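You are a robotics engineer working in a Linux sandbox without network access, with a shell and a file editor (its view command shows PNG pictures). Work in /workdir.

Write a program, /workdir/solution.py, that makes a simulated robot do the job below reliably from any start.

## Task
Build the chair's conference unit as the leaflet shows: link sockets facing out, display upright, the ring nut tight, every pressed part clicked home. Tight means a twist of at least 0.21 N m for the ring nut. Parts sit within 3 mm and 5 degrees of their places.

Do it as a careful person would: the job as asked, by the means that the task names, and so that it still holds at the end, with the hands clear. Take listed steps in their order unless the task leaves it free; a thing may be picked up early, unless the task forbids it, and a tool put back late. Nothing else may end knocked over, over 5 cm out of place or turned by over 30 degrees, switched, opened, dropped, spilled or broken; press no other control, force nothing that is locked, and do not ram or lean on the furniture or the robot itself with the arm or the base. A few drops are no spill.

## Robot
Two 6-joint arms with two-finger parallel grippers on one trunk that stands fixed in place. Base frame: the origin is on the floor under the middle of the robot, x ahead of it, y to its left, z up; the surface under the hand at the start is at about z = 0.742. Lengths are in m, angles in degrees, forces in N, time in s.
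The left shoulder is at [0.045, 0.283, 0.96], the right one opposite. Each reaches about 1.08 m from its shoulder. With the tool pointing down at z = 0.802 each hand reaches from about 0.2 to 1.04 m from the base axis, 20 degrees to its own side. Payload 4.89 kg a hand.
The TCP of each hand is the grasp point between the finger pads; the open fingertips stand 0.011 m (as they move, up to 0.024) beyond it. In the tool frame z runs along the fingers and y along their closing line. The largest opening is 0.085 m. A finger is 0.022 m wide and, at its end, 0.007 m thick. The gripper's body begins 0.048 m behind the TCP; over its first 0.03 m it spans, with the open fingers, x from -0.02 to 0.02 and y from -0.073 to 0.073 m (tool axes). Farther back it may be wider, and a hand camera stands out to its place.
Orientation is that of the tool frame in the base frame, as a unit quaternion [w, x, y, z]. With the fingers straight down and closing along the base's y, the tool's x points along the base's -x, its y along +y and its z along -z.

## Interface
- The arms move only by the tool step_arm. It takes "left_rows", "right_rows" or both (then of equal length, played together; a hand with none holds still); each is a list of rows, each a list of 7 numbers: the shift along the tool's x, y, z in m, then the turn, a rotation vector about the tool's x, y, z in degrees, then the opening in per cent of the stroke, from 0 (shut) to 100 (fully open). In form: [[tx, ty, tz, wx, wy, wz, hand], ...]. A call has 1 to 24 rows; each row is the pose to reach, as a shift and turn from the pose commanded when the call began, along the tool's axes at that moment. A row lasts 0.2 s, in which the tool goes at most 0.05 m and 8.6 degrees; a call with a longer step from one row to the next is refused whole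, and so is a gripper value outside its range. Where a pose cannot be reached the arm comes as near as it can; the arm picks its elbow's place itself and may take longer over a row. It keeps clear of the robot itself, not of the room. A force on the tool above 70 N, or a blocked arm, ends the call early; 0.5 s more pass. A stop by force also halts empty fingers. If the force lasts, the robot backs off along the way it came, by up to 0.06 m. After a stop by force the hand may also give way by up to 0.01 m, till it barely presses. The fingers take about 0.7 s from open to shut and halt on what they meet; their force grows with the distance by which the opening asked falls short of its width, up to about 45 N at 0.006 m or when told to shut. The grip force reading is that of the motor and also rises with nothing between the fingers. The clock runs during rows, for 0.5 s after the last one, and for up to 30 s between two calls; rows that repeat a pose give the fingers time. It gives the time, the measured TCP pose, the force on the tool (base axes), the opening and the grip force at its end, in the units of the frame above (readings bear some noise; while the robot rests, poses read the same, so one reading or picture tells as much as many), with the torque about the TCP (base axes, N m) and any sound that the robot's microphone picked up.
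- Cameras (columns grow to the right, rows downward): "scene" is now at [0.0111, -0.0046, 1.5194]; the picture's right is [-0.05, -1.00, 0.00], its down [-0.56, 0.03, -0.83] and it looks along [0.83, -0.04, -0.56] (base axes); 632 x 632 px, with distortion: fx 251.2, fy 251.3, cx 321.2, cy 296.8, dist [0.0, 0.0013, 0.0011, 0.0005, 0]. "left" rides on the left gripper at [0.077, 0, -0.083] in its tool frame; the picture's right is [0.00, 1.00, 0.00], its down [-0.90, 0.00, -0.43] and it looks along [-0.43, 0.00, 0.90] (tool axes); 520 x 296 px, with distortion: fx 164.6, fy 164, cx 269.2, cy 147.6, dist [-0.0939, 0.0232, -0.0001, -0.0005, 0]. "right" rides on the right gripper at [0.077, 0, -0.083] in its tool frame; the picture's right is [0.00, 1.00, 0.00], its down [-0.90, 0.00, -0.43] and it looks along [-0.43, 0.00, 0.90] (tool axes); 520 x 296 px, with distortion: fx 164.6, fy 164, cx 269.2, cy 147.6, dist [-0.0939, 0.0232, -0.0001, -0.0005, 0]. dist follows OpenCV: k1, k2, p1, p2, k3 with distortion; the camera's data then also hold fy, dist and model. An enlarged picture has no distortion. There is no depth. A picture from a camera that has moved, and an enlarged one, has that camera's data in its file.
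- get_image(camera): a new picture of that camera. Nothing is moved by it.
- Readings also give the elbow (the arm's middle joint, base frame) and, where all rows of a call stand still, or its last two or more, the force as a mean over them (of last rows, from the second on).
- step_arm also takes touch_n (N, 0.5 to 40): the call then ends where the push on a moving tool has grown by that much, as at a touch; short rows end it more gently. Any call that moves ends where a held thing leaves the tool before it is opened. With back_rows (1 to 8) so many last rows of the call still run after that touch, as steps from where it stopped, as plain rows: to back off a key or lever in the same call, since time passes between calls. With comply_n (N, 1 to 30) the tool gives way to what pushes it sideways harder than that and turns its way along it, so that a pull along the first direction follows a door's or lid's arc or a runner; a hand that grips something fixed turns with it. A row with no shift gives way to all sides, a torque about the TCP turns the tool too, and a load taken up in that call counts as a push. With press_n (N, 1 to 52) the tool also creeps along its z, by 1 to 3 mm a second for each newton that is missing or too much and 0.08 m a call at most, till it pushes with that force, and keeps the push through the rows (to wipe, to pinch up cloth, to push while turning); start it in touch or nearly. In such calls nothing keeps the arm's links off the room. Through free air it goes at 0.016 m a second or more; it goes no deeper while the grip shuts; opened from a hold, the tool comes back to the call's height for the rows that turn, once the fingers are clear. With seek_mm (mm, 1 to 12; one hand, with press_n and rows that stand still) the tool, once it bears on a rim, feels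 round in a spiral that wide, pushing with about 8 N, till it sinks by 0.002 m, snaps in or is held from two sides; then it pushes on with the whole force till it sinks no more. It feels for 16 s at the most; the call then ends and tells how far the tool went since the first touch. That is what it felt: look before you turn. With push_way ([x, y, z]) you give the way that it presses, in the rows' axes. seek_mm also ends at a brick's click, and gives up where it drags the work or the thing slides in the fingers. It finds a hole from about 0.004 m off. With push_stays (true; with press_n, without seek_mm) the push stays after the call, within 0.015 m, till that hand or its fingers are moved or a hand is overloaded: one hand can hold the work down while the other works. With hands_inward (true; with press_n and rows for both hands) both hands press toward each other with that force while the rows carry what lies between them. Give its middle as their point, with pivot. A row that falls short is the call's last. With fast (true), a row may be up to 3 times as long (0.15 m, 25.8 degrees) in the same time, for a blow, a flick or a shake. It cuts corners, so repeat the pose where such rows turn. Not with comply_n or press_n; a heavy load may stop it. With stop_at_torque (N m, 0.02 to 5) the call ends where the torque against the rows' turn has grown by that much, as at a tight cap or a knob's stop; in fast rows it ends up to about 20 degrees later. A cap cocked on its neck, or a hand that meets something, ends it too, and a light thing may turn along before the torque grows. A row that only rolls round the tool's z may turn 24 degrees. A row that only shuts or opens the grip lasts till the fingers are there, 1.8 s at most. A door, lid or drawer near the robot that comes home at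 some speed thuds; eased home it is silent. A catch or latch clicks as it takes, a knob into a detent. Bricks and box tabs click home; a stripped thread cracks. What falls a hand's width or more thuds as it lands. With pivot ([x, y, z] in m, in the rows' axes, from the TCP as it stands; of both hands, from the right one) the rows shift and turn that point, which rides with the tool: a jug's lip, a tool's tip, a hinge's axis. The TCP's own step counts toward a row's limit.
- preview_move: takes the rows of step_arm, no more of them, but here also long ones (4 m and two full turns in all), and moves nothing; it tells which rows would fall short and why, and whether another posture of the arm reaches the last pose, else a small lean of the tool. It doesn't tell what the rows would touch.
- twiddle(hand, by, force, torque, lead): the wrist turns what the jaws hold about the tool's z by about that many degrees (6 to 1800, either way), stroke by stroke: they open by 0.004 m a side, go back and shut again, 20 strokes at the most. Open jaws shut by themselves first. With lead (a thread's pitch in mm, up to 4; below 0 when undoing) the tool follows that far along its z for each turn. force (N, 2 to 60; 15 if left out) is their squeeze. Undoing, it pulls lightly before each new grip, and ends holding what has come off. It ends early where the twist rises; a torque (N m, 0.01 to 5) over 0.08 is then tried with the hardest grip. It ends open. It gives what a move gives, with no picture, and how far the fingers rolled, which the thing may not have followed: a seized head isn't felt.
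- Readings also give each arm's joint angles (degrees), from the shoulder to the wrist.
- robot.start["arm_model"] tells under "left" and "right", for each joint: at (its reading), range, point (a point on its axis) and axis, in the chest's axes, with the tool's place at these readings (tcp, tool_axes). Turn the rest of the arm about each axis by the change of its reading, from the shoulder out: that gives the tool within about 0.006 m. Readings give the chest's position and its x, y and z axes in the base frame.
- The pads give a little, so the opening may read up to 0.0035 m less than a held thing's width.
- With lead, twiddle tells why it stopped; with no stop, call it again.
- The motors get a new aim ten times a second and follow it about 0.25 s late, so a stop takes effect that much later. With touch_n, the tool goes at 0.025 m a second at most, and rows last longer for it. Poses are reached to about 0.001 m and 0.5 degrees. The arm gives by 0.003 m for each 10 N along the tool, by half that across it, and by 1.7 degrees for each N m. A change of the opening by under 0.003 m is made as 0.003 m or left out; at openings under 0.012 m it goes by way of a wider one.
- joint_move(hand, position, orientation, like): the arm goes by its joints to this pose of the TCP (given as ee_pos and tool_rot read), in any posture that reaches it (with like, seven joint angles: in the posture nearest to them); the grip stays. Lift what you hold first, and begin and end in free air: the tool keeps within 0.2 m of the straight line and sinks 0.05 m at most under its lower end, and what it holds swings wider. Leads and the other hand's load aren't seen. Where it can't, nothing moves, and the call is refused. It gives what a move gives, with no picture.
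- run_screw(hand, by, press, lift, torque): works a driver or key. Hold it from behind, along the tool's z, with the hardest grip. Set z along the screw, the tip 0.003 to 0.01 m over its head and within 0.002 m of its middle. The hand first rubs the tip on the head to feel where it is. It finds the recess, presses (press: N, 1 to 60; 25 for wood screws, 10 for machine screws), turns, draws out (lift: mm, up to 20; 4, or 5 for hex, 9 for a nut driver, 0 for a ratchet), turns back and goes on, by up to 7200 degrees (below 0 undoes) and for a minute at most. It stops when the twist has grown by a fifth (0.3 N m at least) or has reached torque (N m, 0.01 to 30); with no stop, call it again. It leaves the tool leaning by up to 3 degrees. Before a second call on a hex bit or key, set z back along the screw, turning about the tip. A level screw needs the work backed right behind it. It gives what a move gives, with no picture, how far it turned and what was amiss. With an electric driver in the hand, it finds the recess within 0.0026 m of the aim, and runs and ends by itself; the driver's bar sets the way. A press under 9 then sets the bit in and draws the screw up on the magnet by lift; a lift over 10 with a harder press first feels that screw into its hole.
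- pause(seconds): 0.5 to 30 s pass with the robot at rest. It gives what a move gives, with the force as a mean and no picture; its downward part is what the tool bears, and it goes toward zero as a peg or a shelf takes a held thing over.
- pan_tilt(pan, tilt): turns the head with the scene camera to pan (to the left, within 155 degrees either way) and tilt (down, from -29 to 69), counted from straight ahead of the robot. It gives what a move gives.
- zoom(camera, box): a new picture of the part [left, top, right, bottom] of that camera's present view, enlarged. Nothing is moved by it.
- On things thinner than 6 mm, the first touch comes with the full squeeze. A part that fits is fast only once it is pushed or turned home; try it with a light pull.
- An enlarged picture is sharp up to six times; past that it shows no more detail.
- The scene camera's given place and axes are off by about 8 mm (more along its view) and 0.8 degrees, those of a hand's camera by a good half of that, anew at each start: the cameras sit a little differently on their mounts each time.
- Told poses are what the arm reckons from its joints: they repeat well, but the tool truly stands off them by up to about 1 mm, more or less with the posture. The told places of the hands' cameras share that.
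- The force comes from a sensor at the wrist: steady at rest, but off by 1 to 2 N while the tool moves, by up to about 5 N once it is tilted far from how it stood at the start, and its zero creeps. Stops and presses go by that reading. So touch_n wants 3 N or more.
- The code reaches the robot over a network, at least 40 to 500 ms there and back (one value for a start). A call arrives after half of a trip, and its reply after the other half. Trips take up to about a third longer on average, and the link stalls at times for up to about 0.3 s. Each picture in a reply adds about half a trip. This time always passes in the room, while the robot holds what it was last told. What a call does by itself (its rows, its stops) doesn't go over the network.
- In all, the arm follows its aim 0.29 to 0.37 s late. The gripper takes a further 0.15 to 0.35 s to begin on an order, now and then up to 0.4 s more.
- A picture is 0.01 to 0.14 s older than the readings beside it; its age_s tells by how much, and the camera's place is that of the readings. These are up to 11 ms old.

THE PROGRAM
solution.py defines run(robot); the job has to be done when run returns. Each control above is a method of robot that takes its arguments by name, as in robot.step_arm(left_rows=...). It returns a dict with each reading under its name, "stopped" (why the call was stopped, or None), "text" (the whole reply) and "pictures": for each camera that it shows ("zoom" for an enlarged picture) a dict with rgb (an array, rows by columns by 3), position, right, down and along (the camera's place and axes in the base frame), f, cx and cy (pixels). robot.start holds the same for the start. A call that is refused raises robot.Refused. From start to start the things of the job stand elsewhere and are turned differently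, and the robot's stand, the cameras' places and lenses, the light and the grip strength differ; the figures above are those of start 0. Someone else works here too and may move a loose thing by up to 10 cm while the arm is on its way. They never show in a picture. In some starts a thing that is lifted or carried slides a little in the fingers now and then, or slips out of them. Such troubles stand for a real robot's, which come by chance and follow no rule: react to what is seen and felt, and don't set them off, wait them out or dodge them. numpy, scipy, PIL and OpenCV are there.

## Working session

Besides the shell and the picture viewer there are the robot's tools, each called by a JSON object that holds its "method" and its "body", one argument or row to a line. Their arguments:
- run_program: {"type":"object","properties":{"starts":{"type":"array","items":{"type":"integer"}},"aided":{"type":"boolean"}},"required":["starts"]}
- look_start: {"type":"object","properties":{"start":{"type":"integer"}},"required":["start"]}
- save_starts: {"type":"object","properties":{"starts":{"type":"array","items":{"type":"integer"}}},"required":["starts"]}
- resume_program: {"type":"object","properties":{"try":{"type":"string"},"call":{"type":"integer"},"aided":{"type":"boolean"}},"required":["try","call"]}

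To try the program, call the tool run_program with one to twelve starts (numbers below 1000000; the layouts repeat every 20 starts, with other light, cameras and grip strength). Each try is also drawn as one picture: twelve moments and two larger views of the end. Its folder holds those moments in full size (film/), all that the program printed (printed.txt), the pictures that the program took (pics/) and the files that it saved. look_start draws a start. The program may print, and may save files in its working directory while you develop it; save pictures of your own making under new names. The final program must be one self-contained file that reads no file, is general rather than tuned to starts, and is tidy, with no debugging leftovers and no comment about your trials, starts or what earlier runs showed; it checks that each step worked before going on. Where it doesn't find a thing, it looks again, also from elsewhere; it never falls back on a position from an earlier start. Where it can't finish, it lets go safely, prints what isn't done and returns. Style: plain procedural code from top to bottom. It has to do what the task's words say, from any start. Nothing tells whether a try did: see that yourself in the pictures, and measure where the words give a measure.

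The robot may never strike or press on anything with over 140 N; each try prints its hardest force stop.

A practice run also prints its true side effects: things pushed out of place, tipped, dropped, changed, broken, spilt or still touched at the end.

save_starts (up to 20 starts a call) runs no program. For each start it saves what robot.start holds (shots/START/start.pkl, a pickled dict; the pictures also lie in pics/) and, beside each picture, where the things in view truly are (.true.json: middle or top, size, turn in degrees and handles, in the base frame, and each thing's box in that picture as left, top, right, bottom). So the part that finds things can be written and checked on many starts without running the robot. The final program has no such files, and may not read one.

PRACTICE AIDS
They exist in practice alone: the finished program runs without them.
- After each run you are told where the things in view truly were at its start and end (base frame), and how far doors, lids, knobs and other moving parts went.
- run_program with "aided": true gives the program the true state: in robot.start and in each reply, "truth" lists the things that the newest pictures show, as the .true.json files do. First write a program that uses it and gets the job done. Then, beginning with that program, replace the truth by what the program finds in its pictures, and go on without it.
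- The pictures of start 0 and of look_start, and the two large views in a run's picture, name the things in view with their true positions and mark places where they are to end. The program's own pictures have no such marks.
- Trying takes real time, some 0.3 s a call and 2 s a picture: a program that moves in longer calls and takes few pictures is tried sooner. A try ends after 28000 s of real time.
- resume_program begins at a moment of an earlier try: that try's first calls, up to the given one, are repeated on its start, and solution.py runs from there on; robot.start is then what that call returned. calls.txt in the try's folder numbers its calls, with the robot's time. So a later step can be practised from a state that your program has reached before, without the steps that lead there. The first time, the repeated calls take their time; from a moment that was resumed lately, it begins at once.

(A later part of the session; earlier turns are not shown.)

```bash
cd /workdir && ls -la . src dev | head -100 && wc -l src/* && cat src/a_head.py src/b_shapes.py
```

```text
.:
total 76
drwxr-xr-x 10 agent agent  4096 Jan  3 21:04 .
drwxr-xr-x 22 root  root   4096 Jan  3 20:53 ..
drwxr-xr-x  2 agent agent  4096 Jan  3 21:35 __pycache__
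drwxr-xr-x  2 agent agent  4096 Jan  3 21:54 dev
drwxr-xr-x  3 agent agent  4096 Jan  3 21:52 old
drwxr-xr-x  3 agent agent  4096 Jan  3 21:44 pics
drwxr-xr-x 32 agent agent  4096 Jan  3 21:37 runs
drwxr-xr-x 22 agent agent  4096 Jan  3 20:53 shots
-rw-r--r--  1 agent agent 36634 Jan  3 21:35 solution.py
drwxr-xr-x  2 agent agent  4096 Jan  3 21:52 src
drwxr-xr-x  3 agent agent  4096 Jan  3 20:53 start0

dev:
total 228
drwxr-xr-x  2 agent agent  4096 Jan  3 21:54 .
drwxr-xr-x 10 agent agent  4096 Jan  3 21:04 ..
-rw-r--r--  1 agent agent  3460 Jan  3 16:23 base0.py
-rw-r--r--  1 agent agent  2280 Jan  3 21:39 ds.py
-rw-r--r--  1 agent agent  1964 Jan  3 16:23 e1.py
-rw-r--r--  1 agent agent  6075 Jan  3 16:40 geo.py
-rw-r--r--  1 agent agent   601 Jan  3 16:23 ik_test.py
-rw-r--r--  1 agent agent   972 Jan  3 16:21 lay.py
-rwxr-xr-x  1 agent agent   198 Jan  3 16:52 mk.sh
-rw-r--r--  1 agent agent   630 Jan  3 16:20 mont.py
-rw-r--r--  1 agent agent  9979 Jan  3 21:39 mounts.pkl
-rw-r--r--  1 agent agent  4408 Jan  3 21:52 off.py
-rw-r--r--  1 agent agent  1345 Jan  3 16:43 reachall.py
-rw-r--r--  1 agent agent  1373 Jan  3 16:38 rect.py
-rw-r--r--  1 agent agent  1264 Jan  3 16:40 shellfit.pkl
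-rw-r--r--  1 agent agent   967 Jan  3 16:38 t1.py
-rw-r--r--  1 agent agent   592 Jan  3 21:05 t10.py
-rw-r--r--  1 agent agent   912 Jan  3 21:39 t11.py
-rw-r--r--  1 agent agent  1703 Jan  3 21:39 t12.py
-rw-r--r--  1 agent agent  1712 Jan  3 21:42 t13.py
-rw-r--r--  1 agent agent   586 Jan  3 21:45 t14.py
-rw-r--r--  1 agent agent  1279 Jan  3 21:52 t15.py
-rw-r--r--  1 agent agent  1855 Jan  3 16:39 t2.py
-rw-r--r--  1 agent agent   752 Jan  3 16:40 t3.py
-rw-r--r--  1 agent agent  2330 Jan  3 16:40 t4.py
-rw-r--r--  1 agent agent   559 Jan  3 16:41 t5.py
-rw-r--r--  1 agent agent  2044 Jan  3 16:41 t6.py
-rw-r--r--  1 agent agent   982 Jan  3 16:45 t7.py
-rw-r--r--  1 agent agent   556 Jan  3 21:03 t8.py
-rw-r--r--  1 agent agent  1142 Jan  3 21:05 t9.py
-rw-r--r--  1 agent agent 61139 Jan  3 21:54 where.pkl
-rw-r--r--  1 agent agent   896 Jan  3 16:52 x1.py
-rw-r--r--  1 agent agent  2602 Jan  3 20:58 x2.py
-rw-r--r--  1 agent agent  3114 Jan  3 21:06 x3.py
-rw-r--r--  1 agent agent  2328 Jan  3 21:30 x4.py
-rw-r--r--  1 agent agent  1396 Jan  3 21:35 x5.py
-rw-r--r--  1 agent agent  2890 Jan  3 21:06 x_common.py
-rw-r--r--  1 agent agent  6907 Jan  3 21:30 x_ops.py

src:
total 72
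drwxr-xr-x  2 agent agent 4096 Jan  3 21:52 .
drwxr-xr-x 10 agent agent 4096 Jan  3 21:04 ..
-rw-r--r--  1 agent agent 1707 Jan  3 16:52 a_head.py
-rw-r--r--  1 agent agent 5483 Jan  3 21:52 b_shapes.py
-rw-r--r--  1 agent agent 4374 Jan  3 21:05 c_model.py
-rw-r--r--  1 agent agent 6494 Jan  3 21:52 d_arm.py
-rw-r--r--  1 agent agent 9202 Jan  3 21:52 e_eye.py
-rw-r--r--  1 agent agent 8017 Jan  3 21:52 f_find.py
-rw-r--r--  1 agent agent 7263 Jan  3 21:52 g_look.py
-rw-r--r--  1 agent agent 5624 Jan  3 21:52 h_plan.py
   68 src/a_head.py
   95 src/b_shapes.py
   92 src/c_model.py
  162 src/d_arm.py
  176 src/e_eye.py
  141 src/f_find.py
  146 src/g_look.py
  112 src/h_plan.py
  992 total
"""Builds the chair's conference unit in the order of its leaflet.

Lengths are in mm, angles in degrees, poses are 4 x 4 matrices in the base frame.
A part's own frame has its origin under its middle, x to the unit's right, y to its rear, z up.
"""
import cv2
import numpy as np
from scipy.optimize import least_squares
from scipy.spatial.transform import Rotation

HANDS = ("left", "right")
UP = np.array([0.0, 0.0, 1.0])
state = {}


class Trouble(Exception):
    """A step did not work out."""


# ---------------------------------------------------------------- poses

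def shift(x=0.0, y=0.0, z=0.0):
    pose = np.eye(4)
    pose[:3, 3] = x, y, z
    return pose


def turn(x=0.0, y=0.0, z=0.0):
    pose = np.eye(4)
    pose[:3, :3] = Rotation.from_rotvec([x, y, z], degrees=True).as_matrix()
    return pose


def twist(six):
    return shift(*six[:3]) @ turn(*six[3:])


def between(a, b):
    """Shift and turn that lead from pose a to pose b, along a's axes."""
    step = np.linalg.inv(a) @ b
    return np.r_[step[:3, 3], Rotation.from_matrix(step[:3, :3]).as_rotvec(degrees=True)]


def carry(pose, points):
    return np.asarray(points, float) @ pose[:3, :3].T + pose[:3, 3]


def local(pose, points):
    return (np.asarray(points, float) - pose[:3, 3]) @ pose[:3, :3]


def yaw_of(pose):
    return np.degrees(np.arctan2(pose[1, 0], pose[0, 0]))


def lean_of(pose):
    return np.degrees(np.arccos(np.clip(pose[2, 2], -1, 1)))


def upright(x, y, yaw):
    return shift(x, y, state["table"]) @ turn(z=yaw)


def pointing(heading, pitch):
    """Tool axes with the fingers down, swung by pitch toward the heading; the camera is behind."""
    return turn(z=heading) @ turn(y=180 - pitch)


# ---------------------------------------------------------------- the parts

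def box(x, y, wide, deep, corner=0.0):
    return x, y, wide, deep, corner


def disc(x, y, across):
    return x, y, across, across, across / 2


def shrunk(shape, by):
    x, y, wide, deep, corner = shape
    return x, y, wide - 2 * by, deep - 2 * by, max(corner - by, 0)


def loft(levels, holes=(), faint=()):
    """A solid through shapes at rising heights; at the faint heights no edge shows in pictures."""
    return {"z": np.array([z for z, _ in levels], float), "shapes": np.array([shape for _, shape in levels], float),
            "shown": [z not in faint for z, _ in levels], "holes": holes}


def slab(low, high, shape, bevel=0.0, holes=(), faint=()):
    top = [(high - abs(bevel), shape), (high, shrunk(shape, bevel))] if bevel else [(high, shape)]
    return loft([(low, shape)] + top, holes, faint)


def turned(profile, holes=(), faint=()):
    return loft([(z, disc(0, 0, across)) for z, across in profile], holes, faint)


def frame(x, y, wide, deep, high):
    return slab(6, high, box(x, y, wide + 5.3, deep + 5.3), holes=[slab(6, high, box(x, y, wide, deep))])


SHAPES = {
    "shell": [loft([(0, box(0, -16.5, 200, 163)), (7, box(0, -17, 200, 164)), (33.6, box(0, 0, 200, 129.6))], faint=(7,),
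                   holes=[slab(6, 33.6, box(0, 0, 192.2, 122.2)),
                          *[slab(12, 33.6, box(x, 63, 22, 6), faint=(12, 33.6)) for x in (-6, 32)]]),
              slab(6, 14, disc(-58, 16, 36.2), holes=[slab(6, 14, disc(-58, 16, 29), -1.4)]),
              frame(-52, -38, 51, 27, 11), frame(-6, 49.4, 23.1, 23.1, 12), frame(32, 49.4, 23.1, 23.1, 12),
              *[slab(6, 12.7, disc(x, y, 8.8)) for x, y in ((-2, 15), (58, 15), (82, -49), (-2, -49), (82, -8))],
              slab(6, 34, disc(74, 44, 22)),
              slab(34, 53, disc(74, 44, 17.6), 1.2, [slab(35, 53, disc(74, 44, 12.4), faint=(35,))], faint=(34,))],
    "driver": [turned([(0, 27), (12, 27), (20, 45.8), (29, 45.8), (30.2, 43.6)], [turned([(23, 14), (30.2, 39)], faint=(30.2,))], faint=(12,))],
    "ballast": [loft([(0, box(0, 0, 46, 24, 0.5)), (1, box(0, 0, 48, 26, 1.5)), (21, box(0, 0, 48, 26, 1.5)),
                      (22, box(0, 0, 46, 24, 0.5))])],
    "socket": [slab(0, 20.3, box(0, 0, 21.7, 21.7)), slab(7.5, 20, box(0, 13.5, 17.8, 5))],
    "board": [slab(0, 2, box(0, 0, 100, 80, 2), 0, [slab(0, 2, disc(x, y, 6), faint=(0,)) for x, y in ((-42, -32), (42, 9))],
                   faint=(0,)),
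              slab(2, 11.1, box(0, 21, 40, 18)), slab(11.1, 17.3, box(0, 21, 28, 6), 0.7),
              slab(2, 3, box(-8, -14, 17.4, 17.4), faint=(2,)), slab(2, 3, box(-34, -6, 8.4, 14.3), faint=(2,)),
              slab(2, 4.5, box(26, -22, 23.6, 17.4)),
              *[slab(2, 8, disc(x, y, 6)) for x, y in ((-30, 20), (-38, 14), (34, 30))]],
    "display": [slab(0, 14, box(0, 0, 76, 42, 2), 0.6), slab(14, 14.02, box(0, 14, 68, 6), faint=(14,))],
    "cover": [slab(5, 12, box(0, 0, 199.3, 129.5, 2), faint=(5,),
                   holes=[slab(5, 12, shape, faint=(5,)) for shape in (disc(-58, 16, 50.2), box(40, 4, 79.2, 45.2, 1), disc(74, 44, 20))]),
              *[slab(12, 17.6, disc(x, -41, 7.8)) for x in (-80, -52, -24)],
              slab(12, 17.6, box(14, -41, 12.2, 7.2)), slab(12, 17.6, box(64, -41, 32, 7.2)),
              slab(12, 20.5, disc(-8, 46, 4.8))],
    "grille": [turned([(0, 48), (5, 48)], faint=(5,)), slab(5, 14, disc(0, 0, 54.7), 1.5), turned([(14, 48.6), (14.3, 48.6)], faint=(14,))],
    "nut": [slab(0, 10, disc(0, 0, 29.4), holes=[slab(0, 10, disc(0, 0, 19))])],
    "knob": [slab(0, 15, disc(0, 0, 20), 1.1)],
    "red key": [slab(0, 12, box(0, 0, 44, 18, 2), 1.2)],
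    "blue key": [slab(0, 12, box(0, 0, 24, 18, 2), 1.2)],
    "orange key": [slab(0, 12, disc(0, 0, 16.9), 1.2)],
    "yellow key": [slab(0, 12, disc(0, 0, 16.9), 1.2)],
    "green key": [slab(0, 12, disc(0, 0, 16.9), 1.2)],
    "gooseneck": [turned([(0, 9.6), (1.1, 11.8), (12, 11.8)], faint=(12,)), turned([(12, 20.4), (42, 20), (56, 10)], faint=(42,)),
                  turned([(56, 8), (216, 7.6)], faint=(56,)), turned([(216, 9), (224, 18), (234, 16)], faint=(216, 224)),
                  turned([(234, 14.9), (260, 14.9), (262, 11)], faint=(234, 260))],
    "foam": [turned([(0, 26), (29, 26), (34, 24), (38.2, 18.4), (41, 10), (42, 1)], faint=(29, 34, 38.2, 41, 42))],
    "leaflet": [loft([(0, box(0, 65, 424, 190)), (264, box(0, 119, 424, 4))])],
}
# The parts in the leaflet's order, with their seats in the shell's frame.
SEATS = {
    "driver": (-58, 16, 6), "ballast": (-52, -38, 6), "socket 1": (-6, 49.4, 6), "socket 2": (32, 49.4, 6),
    "board": (40, -17, 13), "display": (40, 4, 25), "cover": (0, 0, 29), "grille": (-58, 16, 37), "nut": (74, 44, 42),
    "knob": (-8, 46, 42.5), "red key": (64, -41, 42.5), "blue key": (14, -41, 42.5), "orange key": (-24, -41, 42.5),
    "yellow key": (-52, -41, 42.5), "green key": (-80, -41, 42.5), "gooseneck": (74, 44, 41), "foam": (74, 44, 274.5),
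}
ROUND = ("driver", "grille", "nut", "knob", "orange key", "yellow key", "green key", "foam")
ANY_WAY = ROUND + ("gooseneck",)
TWO_WAY = ("ballast", "red key", "blue key")
LYING = shift(z=9.3) @ turn(y=90.4) @ shift(z=-131) @ turn(z=-90)


def kind(name):
    return name.rstrip(" 12")


def resting(name):
    """A part's pose as it lies on the table, counted from the table's point under its middle."""
    return LYING if name == "gooseneck" else np.eye(4)
```

```bash
cd /workdir && cat src/c_model.py src/d_arm.py
```

```text
# ---------------------------------------------------------------- outlines of solids

def outside(solid, points):
    """Signed distance from a solid's side wall, at each point's height."""
    x, y, wide, deep, corner = (np.interp(points[..., 2], solid["z"], column) if np.ptp(column) else column[0]
                                for column in solid["shapes"].T)
    dx = np.abs(points[..., 0] - x) - wide / 2 + corner
    dy = np.abs(points[..., 1] - y) - deep / 2 + corner
    return np.hypot(np.maximum(dx, 0), np.maximum(dy, 0)) + np.minimum(np.maximum(dx, dy), 0) - corner


def depth_in(solid, points):
    """How deep points lie inside a solid; below zero it is about their distance from it."""
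    z = points[..., 2]
    depth = np.minimum(-outside(solid, points), np.minimum(solid["z"][-1] - z, z - solid["z"][0]))
    for hole in solid["holes"]:
        depth = np.minimum(depth, np.maximum(outside(hole, points), hole["z"][0] - z - 1))
    return depth


def border(z, shape, angles):
    """The points of a shape's border at which it faces in the given directions."""
    x, y, wide, deep, corner = shape
    way = np.c_[np.cos(angles), np.sin(angles)]
    return np.c_[[x, y] + np.sign(way) * [wide / 2 - corner, deep / 2 - corner] + corner * way, np.full(len(way), z)]


def rim(z, shape):
    """Points and tangents along a shape's border."""
    x, y, wide, deep, corner = shape
    if max(wide, deep) < 2 * corner + 0.01:
        angles = np.linspace(0, 2 * np.pi, int(np.clip(1.5 * wide, 20, 60)), endpoint=False)
        return np.c_[border(z, shape, angles), -np.sin(angles), np.cos(angles), 0 * angles]
    found = []
    for nx, ny in ((1, 0), (0, 1), (-1, 0), (0, -1)):
        half = (deep if nx else wide) / 2 - corner - 0.7
        for along in np.linspace(-half, half, int(np.clip(3 * np.sqrt(abs(half)), 4, 30))):
            found.append([x + nx * wide / 2 - ny * along, y + ny * deep / 2 + nx * along, z, -ny, nx, 0])
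    return np.array(found)


def flanks(solid, eye):
    """Points and tangents on the lines where a solid's side wall turns away from the eye."""
    angles = np.radians(np.arange(1, 360, 2))
    about = np.c_[-np.sin(angles), np.cos(angles), 0 * angles]
    borders = [border(z, shape, angles) for z, shape in zip(solid["z"], solid["shapes"])]
    found, below = [], None
    for lower, upper, shown in zip(borders, borders[1:], solid["shown"]):
        facing = (np.cross(about, upper - lower) * (eye - lower)).sum(axis=1) > 0
        for i in np.flatnonzero(facing != np.roll(facing, 1)):
            length = np.linalg.norm(upper[i] - lower[i])
            way = (upper[i] - lower[i]) / length
            found += [[*(lower[i] + along * way), *way] for along in np.arange(1.5, length - 1, max(2, length / 30))]
        if below is not None and not shown:
            found += list(np.c_[lower, about][facing != below][2::5])
        below = facing
    return np.array(found).reshape(-1, 6)


def edges(solids, eye):
    """Points and tangents on the edges of the solids, hidden or not."""
    found = []
    for solid in solids:
        lines = np.vstack([flanks(solid, eye)] + [rim(z, shape) for piece in (solid, *solid["holes"]) for z, shape, shown
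                                                  in zip(piece["z"], piece["shapes"], piece["shown"]) if shown])
        found.append(lines[depth_in(solid, lines[:, :3]) > -0.3])
    return np.vstack(found)


def in_sight(solids, points, eye):
    """Which points the eye sees past the solids, all in the solids' frame."""
    ray = eye - points
    ray /= np.linalg.norm(ray, axis=1, keepdims=True)
    path = points[:, None] + np.r_[0.3:3:0.4, 3:20:1.0, 20:90:2.0][:, None] * ray[:, None]
    seen = np.ones(len(points), bool)
    for solid in solids:
        corners = hull_points([solid])
        near = np.nonzero(((path > corners.min(axis=0) - 1) & (path < corners.max(axis=0) + 1)).all(axis=2))
        seen[near[0][depth_in(solid, path[near]) > 0.04]] = False
    return seen


def hull_points(solids):
    angles = np.radians(np.arange(7.5, 360, 15))
    return np.vstack([border(z, shape, angles) for solid in solids for z, shape in zip(solid["z"], solid["shapes"])])


def moved(solids, x, y, z):
    return [dict(solid, z=solid["z"] + z, shapes=solid["shapes"] + [x, y, 0, 0, 0], holes=moved(solid["holes"], x, y, z))
            for solid in solids]


# ---------------------------------------------------------------- the arms

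STROKE = 85.0
CAMERA = np.array([[0, -0.9025, -0.4307, 77], [1, 0, 0, 0], [0, -0.4307, 0.9025, -83], [0, 0, 0, 1]])
ARM_SPAN = 808.0


def call(control, **arguments):
    reply = getattr(state["robot"], control)(**arguments)
    state["last"].update(reply)
    sounds = " ".join(line for line in reply["text"].splitlines() if line.startswith("heard"))
    state["clicked"] |= "snap" in sounds or "click" in sounds
    if sounds or reply["stopped"]: log("!", sounds, reply["stopped"])  #dbg
    return reply


def tool(hand):
    w, x, y, z = state["last"][hand + "_tool_rot"]
    pose = shift(*(1000 * np.array(state["last"][hand + "_ee_pos"])))
    pose[:3, :3] = Rotation.from_quat([x, y, z, w]).as_matrix()
    return pose


def gap(hand):
    return 1000 * state["last"][hand + "_gripper_width"]


def force(hand):
    return np.array(state["last"][hand + "_ft_force"])


def tip_length(opening):
    """How far the fingertips stand beyond the TCP: they swing forward as they close."""
    return np.sqrt(57.5 ** 2 - (opening / 2 - 5.6) ** 2) - 33.1


def posture(hand, pose):
    """Distance from shoulder to wrist, and the last joint's angle, with the tool at that pose."""
    side = 1 if hand == "left" else -1
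    wrist = carry(pose, [0, 0, -242]) - state["shoulder"][hand]
    azimuth = np.arctan2(wrist[1], wrist[0]) + side * np.arcsin(min(1, 134 / np.hypot(wrist[0], wrist[1])))
    ahead = np.array([np.cos(azimuth), np.sin(azimuth), 0])
    link = np.cross(pose[:3, 2], np.cross(UP, ahead))
    link /= np.linalg.norm(link)
    wrist -= 100 * link
    roll = np.arctan2(np.cross(pose[:3, 0], link) @ pose[:3, 2], -link @ pose[:3, 0])
    return np.hypot(wrist @ ahead, wrist[2]), np.degrees(roll)


def strain(hand, pose):
    """How awkward a pose is for the arm; infinite where it is out of reach."""
    span, roll = posture(hand, pose)
    if not 330 < span < ARM_SPAN or abs(roll) > 135:
        return np.inf
    return max(0, span - 765) / 15 + (roll / 70) ** 2


def drawn_in(hand, pose):
    """The pose, shifted toward the shoulder until the arm reaches it."""
    inward = np.r_[(state["shoulder"][hand] - pose[:3, 3])[:2], 0]
    while posture(hand, pose)[0] > ARM_SPAN:
        pose = shift(*(3 * inward / np.linalg.norm(inward))) @ pose
    return pose


def azimuth_to(hand, point):
    way = point[:2] - state["shoulder"][hand][:2]
    return np.degrees(np.arctan2(way[1], way[0]))


def play(hand, poses, **options):
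    """Runs one row for each pose, and keeps track of the pose that is commanded."""
    percent = float(np.clip(100 * state["opening"][hand] / STROKE, 0, 100))
    steps = [between(state["aim"][hand], pose) / [1000, 1000, 1000, 1, 1, 1] for pose in poses]
    reply = call("step_arm", **{hand + "_rows": [step.tolist() + [percent] for step in steps]}, **options)
    state["aim"][hand] = tool(hand) if reply["stopped"] else poses[-1]
    return reply


def move(hand, *goals, pace=45.0, settle=0, **options):
    """Takes the tool through the goals in straight lines, pace mm a row."""
    path, here = [], state["aim"][hand]
    for goal in goals:
        step = between(here, goal)
        count = int(max(1, np.ceil(np.linalg.norm(step[:3]) / pace), np.ceil(np.linalg.norm(step[3:]) / 8)))
        path += [here @ twist(step * (k + 1) / count) for k in range(count)]
        here = goal
    path += [here] * settle
    for first in range(0, len(path), 24):
        stopped = play(hand, path[first:first + 24], **options)["stopped"]
        if stopped:
            raise Trouble(f"the {hand} arm was stopped: {stopped}")


def arrive(hand, *goals, pace=45.0):
    """A move that ends at rest in free air, where the force reading is zeroed."""
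    move(hand, *goals, pace=pace, settle=3)
    error = between(state["aim"][hand], tool(hand))
    if np.abs(error).max() > 2:
        log("off aim", error)  #dbg
        state["aim"][hand] = tool(hand)
        move(hand, goals[-1], settle=3)
        error = between(state["aim"][hand], tool(hand))
    if np.abs(error).max() > 3:
        state["aim"][hand] = tool(hand)
        raise Trouble(f"the {hand} arm fell short")
    state["aim"][hand] = state["aim"][hand] @ twist(0.3 * error)
    state["tare"] = force(hand)


def travel(hand, goal):
    """Goes to a pose by way of a point between, which is as high as the higher end and nearer to the robot."""
    here = state["aim"][hand]
    (x0, y0, z0), (x1, y1, z1) = here[:3, 3], goal[:3, 3]
    headings = []
    for pose in (here, goal):
        ahead = azimuth_to(hand, pose[:3, 3])
        headings.append(ahead + (np.degrees(np.arctan2(-pose[0, 1], pose[1, 1])) - ahead + 180) % 360 - 180)
    start, end = turn(z=-headings[0]) @ here, turn(z=-headings[1]) @ goal
    halfway = turn(z=np.mean(headings)) @ start @ twist(between(start, end) / 2)
    halfway[:3, 3] = (x0 + x1) / 2 - 0.1 * abs(y1 - y0), (y0 + y1) / 2, max(z0, z1)
    arrive(hand, drawn_in(hand, halfway), drawn_in(hand, goal))


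def rise(hand, height):
    """Lifts the fingertips to at least that height above the table, straight up at first."""
    here = state["aim"][hand]
    lift = state["table"] + height + 25 - here[2, 3]
    if lift > 0:
        move(hand, shift(z=min(lift, 25)) @ here, drawn_in(hand, shift(z=lift) @ here), pace=25)


def park(hand):
    """Takes an arm out to its side, clear of the other one and of the head's view."""
    side = 1 if hand == "left" else -1
    place = shift(380, side * 640, 1030) @ pointing(side * 30, 0)
    if np.linalg.norm(between(place, state["aim"][hand])) > 10:
        rise(hand, 335 if "gooseneck" in state["built"] else 80)
        travel(hand, place)


def use(hand):
    park("left" if hand == "right" else "right")


def grip(hand, opening):
    state["opening"][hand] = opening
    play(hand, [state["aim"][hand]] * 2)


def gripper_solids(opening):
    """Fingers, linkage, body and camera as slabs in the tool's frame."""
    tip, inner = tip_length(opening), opening / 2
    solids = [slab(-110, -48, box(0, 0, 76, 76, 30)), slab(-101, -65, box(77, 0, 40, 32))]
    for side in (-1, 1):
        solids += [slab(tip - 38, tip, box(0, side * (inner + 4), 22.5, 8)),
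                   slab(tip - 45, tip - 18, box(0, side * (inner + 8), 28, 14)),
                   slab(tip - 100, tip - 38, box(0, side * (inner + 12), 40, 24)),
                   slab(tip - 100, tip - 44, box(0, side * (inner + 28), 28, 18))]
    return solids
```

```bash
cd /workdir && cat src/e_eye.py src/f_find.py
```

```text
# ---------------------------------------------------------------- pictures and fitting

def raw_pixels(hand, points):
    """Where points fall in a hand camera's whole, distorted picture."""
    lens = state["lens"][hand]
    seen = local(tool(hand) @ CAMERA @ state["mount"][hand], points)
    flat = seen[:, :2] / np.maximum(seen[:, 2:], 20)
    square = np.minimum((flat ** 2).sum(axis=1, keepdims=True), 4)
    return flat * (1 + lens["dist"][0] * square + lens["dist"][1] * square ** 2) * lens["f"] + [lens["cx"], lens["cy"]]


def snap(hand, points, margin):
    """An enlarged picture from a hand's camera that takes in the points and a margin around them."""
    points = (points[:, None] + margin * np.vstack([np.eye(3), -np.eye(3)])).reshape(-1, 3)
    size = np.array(state["lens"][hand]["rgb"].shape[1::-1], float)
    pixels = np.clip(raw_pixels(hand, points), 0, size)
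    half = np.clip((np.ptp(pixels, axis=0) / size).max(), 1 / 6, 1) * size / 2
    middle = np.clip((pixels.min(axis=0) + pixels.max(axis=0)) / 2, half, size - half)
    view = view_of(hand, enlarged(hand, np.r_[middle - half, middle + half]))
    for solid in gripper_solids(gap(hand)):
        if solid["shapes"][0, 0] == 0:
            hide(view, carry(view["tool"], hull_points([solid])))
    return view


def enlarged(camera, window):
    return state["robot"].zoom(camera=camera, box=[float(v) for v in window])["pictures"]["zoom"]


def view_of(camera, picture):
    """A picture with its camera's data, a mask of what is open to view, and the solids that screen other things."""
    told = shift(*(1000 * np.array(picture["position"])))
    told[:3, :3] = Rotation.from_matrix(np.c_[picture["right"], picture["down"], picture["along"]]).as_matrix()
    return {"camera": camera, "told": told, "tool": told @ np.linalg.inv(CAMERA), "f": picture["f"],
            "centre": np.array([picture["cx"], picture["cy"]]), "rgb": picture["rgb"],
            "smooth": cv2.GaussianBlur(picture["rgb"].astype(np.float32), (0, 0), 0.7),
            "open": np.pad(np.ones(np.subtract(picture["rgb"].shape[:2], 4), np.uint8), 2), "screens": []}


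def eye(view):
    return view["told"] @ state["mount"][view["camera"]]


def project(view, points):
    seen = local(eye(view), points)
    return seen[..., :2] / np.maximum(seen[..., 2:], 5) * view["f"] + view["centre"]


def hide(view, points):
    """Marks the part of a picture that the convex hull of the points covers."""
    hull = cv2.convexHull(np.clip(project(view, points), -20000, 20000).astype(np.int32))
    cv2.fillConvexPoly(view["open"], hull, 0)


def pixel_values(image, pixels):
    """The image at the nearest pixels; zero outside it."""
    u, v = np.rint(pixels[..., 0]).astype(int), np.rint(pixels[..., 1]).astype(int)
    inside = (u >= 2) & (v >= 2) & (u < image.shape[1] - 2) & (v < image.shape[0] - 2)
    values = image[np.where(inside, v, 0), np.where(inside, u, 0)]
    values[~inside] = 0
    return values


def linearise(view, pose, points, tangents):
    """Pixels and normals of edge points, and how the pixels follow the part's pose."""
    relative = np.linalg.inv(eye(view)) @ pose
    seen = carry(relative, points)
    depth = np.maximum(seen[:, 2], 5)
    lens = np.zeros((len(seen), 2, 3))
    lens[:, 0, 0] = lens[:, 1, 1] = 1
    lens[:, :, 2] = -seen[:, :2] / depth[:, None]
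    lens *= view["f"] / depth[:, None, None]
    in_part = lens @ relative[:3, :3]
    follow = np.concatenate([in_part, np.radians(np.cross(points[:, None], in_part))], axis=2)
    along = np.einsum("nij,nj->ni", in_part, tangents)
    along /= np.linalg.norm(along, axis=1, keepdims=True) + 1e-9
    return seen[:, :2] / depth[:, None] * view["f"] + view["centre"], np.c_[along[:, 1], -along[:, 0]], follow


def visible_edges(solids, pose, view):
    """Points and tangents, in the solids' frame, on the edges that the picture can show."""
    camera = eye(view)[:3, 3]
    lines = edges(solids, local(pose, camera))
    lines = lines[pixel_values(view["open"], project(view, carry(pose, lines[:, :3]))) > 0]
    for screen, place in [(solids, pose)] + view["screens"]:
        lines = lines[in_sight(screen, local(place, carry(pose, lines[:, :3])), local(place, camera))]
    return lines[:, :3], lines[:, 3:]


def edge_maps(view, blur):
    """For eight directions, how plainly an edge runs near each pixel, between 0 and 1."""
    blur = float(np.clip(round(blur), 1, 8))
    if ("edges", blur) not in view:
        dx, dy = (cv2.Sobel(view["smooth"], cv2.CV_32F, *axis, scale=1 / 8) for axis in ((1, 0), (0, 1)))
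        strongest = (dx ** 2 + dy ** 2).argmax(axis=2)[..., None]
        dx, dy = (np.take_along_axis(d, strongest, axis=2)[..., 0] for d in (dx, dy))
        power = dx ** 2 + dy ** 2
        maps = []
        for angle in np.arange(8) * np.pi / 8:
            agree = ((dx * np.cos(angle) + dy * np.sin(angle)) ** 2 / (power + 1e-6)) ** 4
            plain = (agree * power / (power + 16)).astype(np.float32) * view["open"]
            maps.append(cv2.GaussianBlur(plain, (0, 0), blur * 0.7))
        view["edges", blur] = np.dstack(maps)
    return view["edges", blur]


def sweep(solids, pose, view, spans, step, yaws=(0,)):
    """Tries a grid of shifts, and turns about the vertical; gives the pose whose edges match best."""
    axes = [np.arange(-(span // step), span // step + 1) * step for span in spans]
    grid = np.stack(np.meshgrid(*axes), axis=-1).reshape(-1, 3)
    middle = carry(pose, hull_points(solids).mean(axis=0))
    best = (0.0, pose)
    for yaw in yaws:
        spun = shift(*middle) @ turn(z=yaw) @ shift(*-middle) @ pose
        points, tangents = visible_edges(solids, spun, view)
        if len(points) < 12:
            continue
        keep = np.linspace(0, len(points) - 1, min(len(points), 250)).astype(int)
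        points, tangents = points[keep], tangents[keep]
        _, normals, follow = linearise(view, spun, points, tangents)
        maps = edge_maps(view, 0.6 * step * np.median(np.linalg.norm(follow[:, :, :3], axis=(1, 2))) / 1.4)
        bins = np.rint(np.arctan2(normals[:, 1], normals[:, 0]) * 8 / np.pi).astype(int) % 8
        pixels = np.rint(project(view, carry(spun, points) + grid[:, None])).astype(int)
        u, v = np.clip(pixels[..., 0], 0, maps.shape[1] - 1), np.clip(pixels[..., 1], 0, maps.shape[0] - 1)
        scores = (maps[v, u, bins] * (u == pixels[..., 0]) * (v == pixels[..., 1])).mean(axis=1)
        if scores.max() > best[0]:
            best = (scores.max(), shift(*grid[scores.argmax()]) @ spun)
    return best[1]


def nearest_edges(view, pixels, normals, reach):
    """Distance along each normal to the likeliest edge within reach, and that edge's contrast."""
    steps = np.arange(-reach - 1, reach + 1.01, 0.5)
    line = pixels[:, None] + steps[:, None] * normals[:, None]
    side = np.c_[-normals[:, 1], normals[:, 0]][:, None]
    colours = sum(cv2.remap(view["smooth"], (line + k * side).astype(np.float32), None, cv2.INTER_LINEAR,
                            borderMode=cv2.BORDER_REPLICATE) for k in (-1.5, 0, 1.5)) / 3
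    slope = np.linalg.norm(colours[:, 2:] - colours[:, :-2], axis=2)
    before, here, after, steps = slope[:, :-2], slope[:, 1:-1], slope[:, 2:], steps[2:-2]
    merit = np.where((here >= after) & (here > before), np.sqrt(here) * np.exp(-(steps / reach) ** 2), 0)
    row, best = np.arange(len(pixels)), merit.argmax(axis=1)
    before, here, after = before[row, best], here[row, best], after[row, best]
    distance = steps[best] + 0.25 * (before - after) / np.minimum(before - 2 * here + after, -1e-6)
    contrast = np.where(merit.max(axis=1) > 0, here, 0)
    return np.where(contrast > 3, distance, reach), np.where(contrast > 3, contrast, 0)


def fit(solids, pose, view, slack, reaches=(6, 4, 3, 2, 2)):
    """Refines a pose until the solids' edges lie on those in the picture.

    slack tells how far each of the six freedoms may be expected to change, reaches how many pixels
    far each round seeks. Gives the pose and the share of the edges that were found.
    """
    start, slack = pose, np.maximum(slack, 1e-4)
    points, tangents = visible_edges(solids, pose, view)
    if len(points) < 12:
        return pose, 0.0
    for reach in reaches:
        pixels, normals, follow = linearise(view, pose, points, tangents)
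        distances, contrasts = nearest_edges(view, pixels, normals, reach)
        rows = np.einsum("ni,nij->nj", normals, follow)
        change = robust_step(rows, distances, contrasts, reach, between(start, pose), slack)
        pose = pose @ twist(change)
    return pose, float(np.mean((np.abs(distances - rows @ change) < 1.2) & (contrasts > 0)))


def robust_step(rows, distances, contrasts, reach, so_far, slack):
    """The least-squares change that heeds the slack and plays down stray edges."""
    change = np.zeros(rows.shape[1])
    for _ in range(6):
        weights = 0.2 * np.minimum(1, contrasts / 15) ** 2 / (1 + ((distances - rows @ change) / (0.3 * reach)) ** 2)
        change = np.linalg.solve(rows.T @ (rows * weights[:, None]) + np.diag(slack ** -2.0),
                                 rows.T @ (weights * distances) - so_far / slack ** 2)
    return change


# ---------------------------------------------------------------- finding things on the mat

MAT = np.array([140, 175, 205], np.float32)
# Ranges of hue, saturation and value, in a picture that is balanced so that the mat has its colour above.
COLOURS = {
    "mat": ((195, 222), (0.2, 0.6), (45, 250)),
    "red": ((-20, 11), (0.35, 1), (70, 400)),
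    "orange": ((12, 40), (0.2, 1), (90, 400)),
    "yellow": ((42, 80), (0.2, 1), (90, 400)),
    "green": ((100, 160), (0.2, 1), (50, 400)),
    "blue": ((213, 235), (0.6, 1), (130, 400)),
    "cyan": ((180, 214), (0.22, 1), (170, 400)),
    "slate": ((219, 245), (0.12, 0.5), (60, 170)),
    "black": ((-60, 300), (0, 1), (0, 48)),
    "dark": ((-60, 300), (0, 0.3), (0, 105)),
    "dim": ((-60, 300), (0, 0.6), (0, 150)),
    "dull": ((-60, 300), (0, 0.25), (0, 150)),
    "grey": ((-60, 300), (0, 0.21), (70, 215)),
    "metal": ((-60, 300), (0, 0.18), (80, 400)),
    "pale": ((-60, 300), (0, 0.18), (140, 400)),
    "white": ((-60, 300), (0, 0.18), (205, 400)),
}
# What each thing looks like: colours along shapes at given heights.
LOOKS = {
    "shell": [("dull", 20, box(0, -82, 185, 22)), ("pale", 6, box(12, -6, 68, 22))],
    "cover": [("grey", 12, box(0, 0, 186, 116)), ("mat", 4, disc(-58, 16, 16)), ("mat", 4, box(40, 4, 50, 14)),
              ("pale", 17, box(64, -41, 24, 0))],
    "leaflet": [("dark", 20, box(152, -19, 70, 0)), ("pale", 12, box(-45, -23, 280, 0)), ("pale", 30, box(-195, -13, 20, 0)),
                ("mat", 0, box(0, -42, 400, 0))],
    "board": [("green", 2, box(0, -15, 91, 41)), ("pale", 4.5, box(26, -22, 14, 8)), ("pale", 11, box(0, 14, 30, 0))],
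    "gooseneck": [("red", 10, box(95, 0, 6, 6)), ("dark", 10, box(0, 0, 160, 0)), ("dark", 10, box(-102, 0, 24, 10))],
    "display": [("dull", 14, box(0, -5, 68, 24)), ("cyan", 14, box(0, 14, 56, 0)), ("dim", 14, box(0, 19.3, 30, 0))],
    "driver": [("dark", 29, disc(0, 0, 35)), ("metal", 26, disc(0, 0, 4))],
    "grille": [("slate", 14, disc(0, 0, 8)), ("dim", 14, disc(0, 0, 38))],
    "foam": [("black", 28, disc(0, 0, 16)), ("black", 12, disc(0, 0, 16))],
    "red key": [("red", 12, box(0, 0, 38, 12))],
    "blue key": [("blue", 12, box(0, 0, 19, 13))],
    "orange key": [("orange", 10, disc(0, 0, 10))],
    "yellow key": [("yellow", 10, disc(0, 0, 10))],
    "green key": [("green", 10, disc(0, 0, 10))],
    "socket": [("yellow", 20, box(0, 13.5, 15, 0)), ("metal", 20, box(0, 0, 15, 15))],
    "ballast": [("metal", 22, box(0, 0, 41, 19)), ("metal", 22, box(0, 0, 30, 0))],
    "knob": [("white", 15, disc(0, 0, 4)), ("white", 15, disc(0, 0, 13))],
    "nut": [("metal", 10, disc(0, 0, 24))],
}


def coloured(view, colour):
    """The pixels of a picture that have the colour and are not hidden."""
    if "hsv" not in view:
        hue, saturation, value = cv2.split(cv2.cvtColor(view["smooth"], cv2.COLOR_RGB2HSV))
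        bluish = view["smooth"][(np.abs(hue - 205) < 25) & (saturation > 0.12) & (value > 0.8 * np.median(value))]
        view["hsv"] = cv2.cvtColor(view["smooth"] * (MAT / np.median(bluish, axis=0) if len(bluish) else 1), cv2.COLOR_RGB2HSV)
        view["hsv"][..., 0] = (view["hsv"][..., 0] + 60) % 360 - 60
    if colour not in view:
        view[colour] = cv2.inRange(view["hsv"], *np.array(COLOURS[colour], float).T.copy()) // 255
    return view[colour] & view["open"]


def likeness(view, name, spots, yaw):
    """Between 0 and 1, how well the colours fit the thing's lying at each spot, with the mat around it."""
    def shows(mask, which, points):
        offsets = (points @ (eye(view).T @ turn(z=yaw))[:3, :3].T).astype(np.float32)
        x, y, z = (seen[which, k, None] + offsets[:, k] for k in range(3))
        u = np.clip(x / z * view["f"] + float(view["centre"][0] + 0.5), 0, mask.shape[1] - 1).astype(np.int32)
        v = np.clip(y / z * view["f"] + float(view["centre"][1] + 0.5), 0, mask.shape[0] - 1).astype(np.int32)
        return mask.take(v * mask.shape[1] + u)

    seen = local(eye(view), spots).astype(np.float32)
    score = np.ones(len(spots))
    for colour, z, shape in LOOKS[kind(name)]:
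        points = rim(z, shape)[:, :3]
        which = np.flatnonzero(score > 0.15)
        score[which] *= 0.1 + 0.9 * shows(coloured(view, colour), which, points[::len(points) // 14]).mean(axis=1)
    if name != "leaflet":
        corners = carry(resting(name), hull_points(SHAPES[kind(name)]))
        low, high = corners.min(axis=0), corners.max(axis=0)
        size = (high - low)[:2] + 8 + 0.05 * (high - low).max()
        ring = rim(0, box(*(low + high)[:2] / 2, *size, size[0] / 2 if name in ROUND else 0))[::2, :3]
        free = 2 * coloured(view, "mat") + (1 - view["open"])
        which = np.flatnonzero(score > 0.15)
        score[which] *= np.maximum(shows(free, which, ring), shows(free, which, ring + high[2] * UP)).mean(axis=1) ** 2 / 4
    return np.where(score > 0.15, score, 0)


def settle_on_table(name, pose, view, span, step, yaws):
    """Refines the pose of a thing on the table by its edges; also gives the share of them that were found."""
    solids = SHAPES[kind(name)]
    pose = sweep(solids, pose, view, (span, span, 0), step, (0,) if name in ROUND else yaws)
    slack = np.abs(np.array([[4, 4, 0], [0, 0, 0 if name in ROUND else 5]]) @ resting(name)[:3, :3]).ravel()
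    return fit(solids, pose, view, slack, (3, 2, 2) if view["camera"] == "scene" else (6, 4, 3, 2, 2))


def busy_spots(view):
    """Points of the table, 2 mm apart, that lie within the mat's outline and do not show the bare mat."""
    mat = coloured(view, "mat")
    outlines, _ = cv2.findContours(cv2.erode(mat, np.ones((3, 3))), cv2.RETR_EXTERNAL, cv2.CHAIN_APPROX_SIMPLE)
    busy = np.zeros_like(mat)
    if outlines:
        cv2.fillConvexPoly(busy, cv2.convexHull(max(outlines, key=cv2.contourArea)), 1)
    busy &= cv2.dilate(cv2.erode(view["open"] - mat, np.ones((2, 2))), np.ones((17, 17)))
    spots = np.stack(np.meshgrid(np.arange(300, 1300, 2), np.arange(-900, 1000, 2), state["table"]), axis=-1).reshape(-1, 3)
    return spots[pixel_values(busy, project(view, spots + 10 * UP)) > 0]


def find(view, name, spots):
    """The likeliest pose of a thing at one of the spots, or None where nothing looks like it."""
    corners = carry(resting(name), hull_points(SHAPES[kind(name)]))
    radius = np.hypot(*corners.T[:2]).max()
    spots = spots[pixel_values(view["open"], project(view, spots + 0.8 * min(corners[:, 2].max(), 25) * UP)) > 0]
    coarse = 8 if np.ptp(corners[:, 1]) > 100 else 4 if radius > 50 else 2
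    spots = spots[(spots[:, :2] % coarse == 0).all(axis=1)]
    spacing = np.clip(350 / radius, 3, 12)
    yaws = [-90] if name in ROUND else np.arange(-180, 0 if name in TWO_WAY else 180, spacing)
    scores = np.array([likeness(view, name, spots, yaw) for yaw in yaws])
    best, best_merit = None, 0.28
    for _ in range(6):
        if scores.max(initial=0) <= best_merit:
            break
        i, j = np.unravel_index(scores.argmax(), scores.shape)
        turns = np.arange(-90, 90, 6) if name in TWO_WAY else spacing * np.arange(-1.5, 1.6, 0.5)
        pose, share = settle_on_table(name, upright(*spots[j, :2], yaws[i]) @ resting(name), view, coarse + 3, 1.2, turns)
        state.setdefault("dbg", []).append((name, round(scores[i, j], 2), round(share, 2)))  #dbg
        if scores[i, j] * share ** 2 > best_merit:
            best, best_merit = pose, scores[i, j] * share ** 2
        scores[:, np.linalg.norm(spots - spots[j], axis=1) < min(radius, 25)] = 0
    return best


def find_all(view, names):
    """Poses of those of the named things that the picture shows; each one found hides its place from the later ones."""
    spots, found = busy_spots(view), {}
    for name in sorted(names, key=lambda name: list(LOOKS).index(kind(name))):
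        pose = find(view, name, spots)
        if pose is not None:
            found[name] = pose
            for solid in SHAPES[kind(name)]:
                hide(view, carry(pose, hull_points([solid])))
    return found
```

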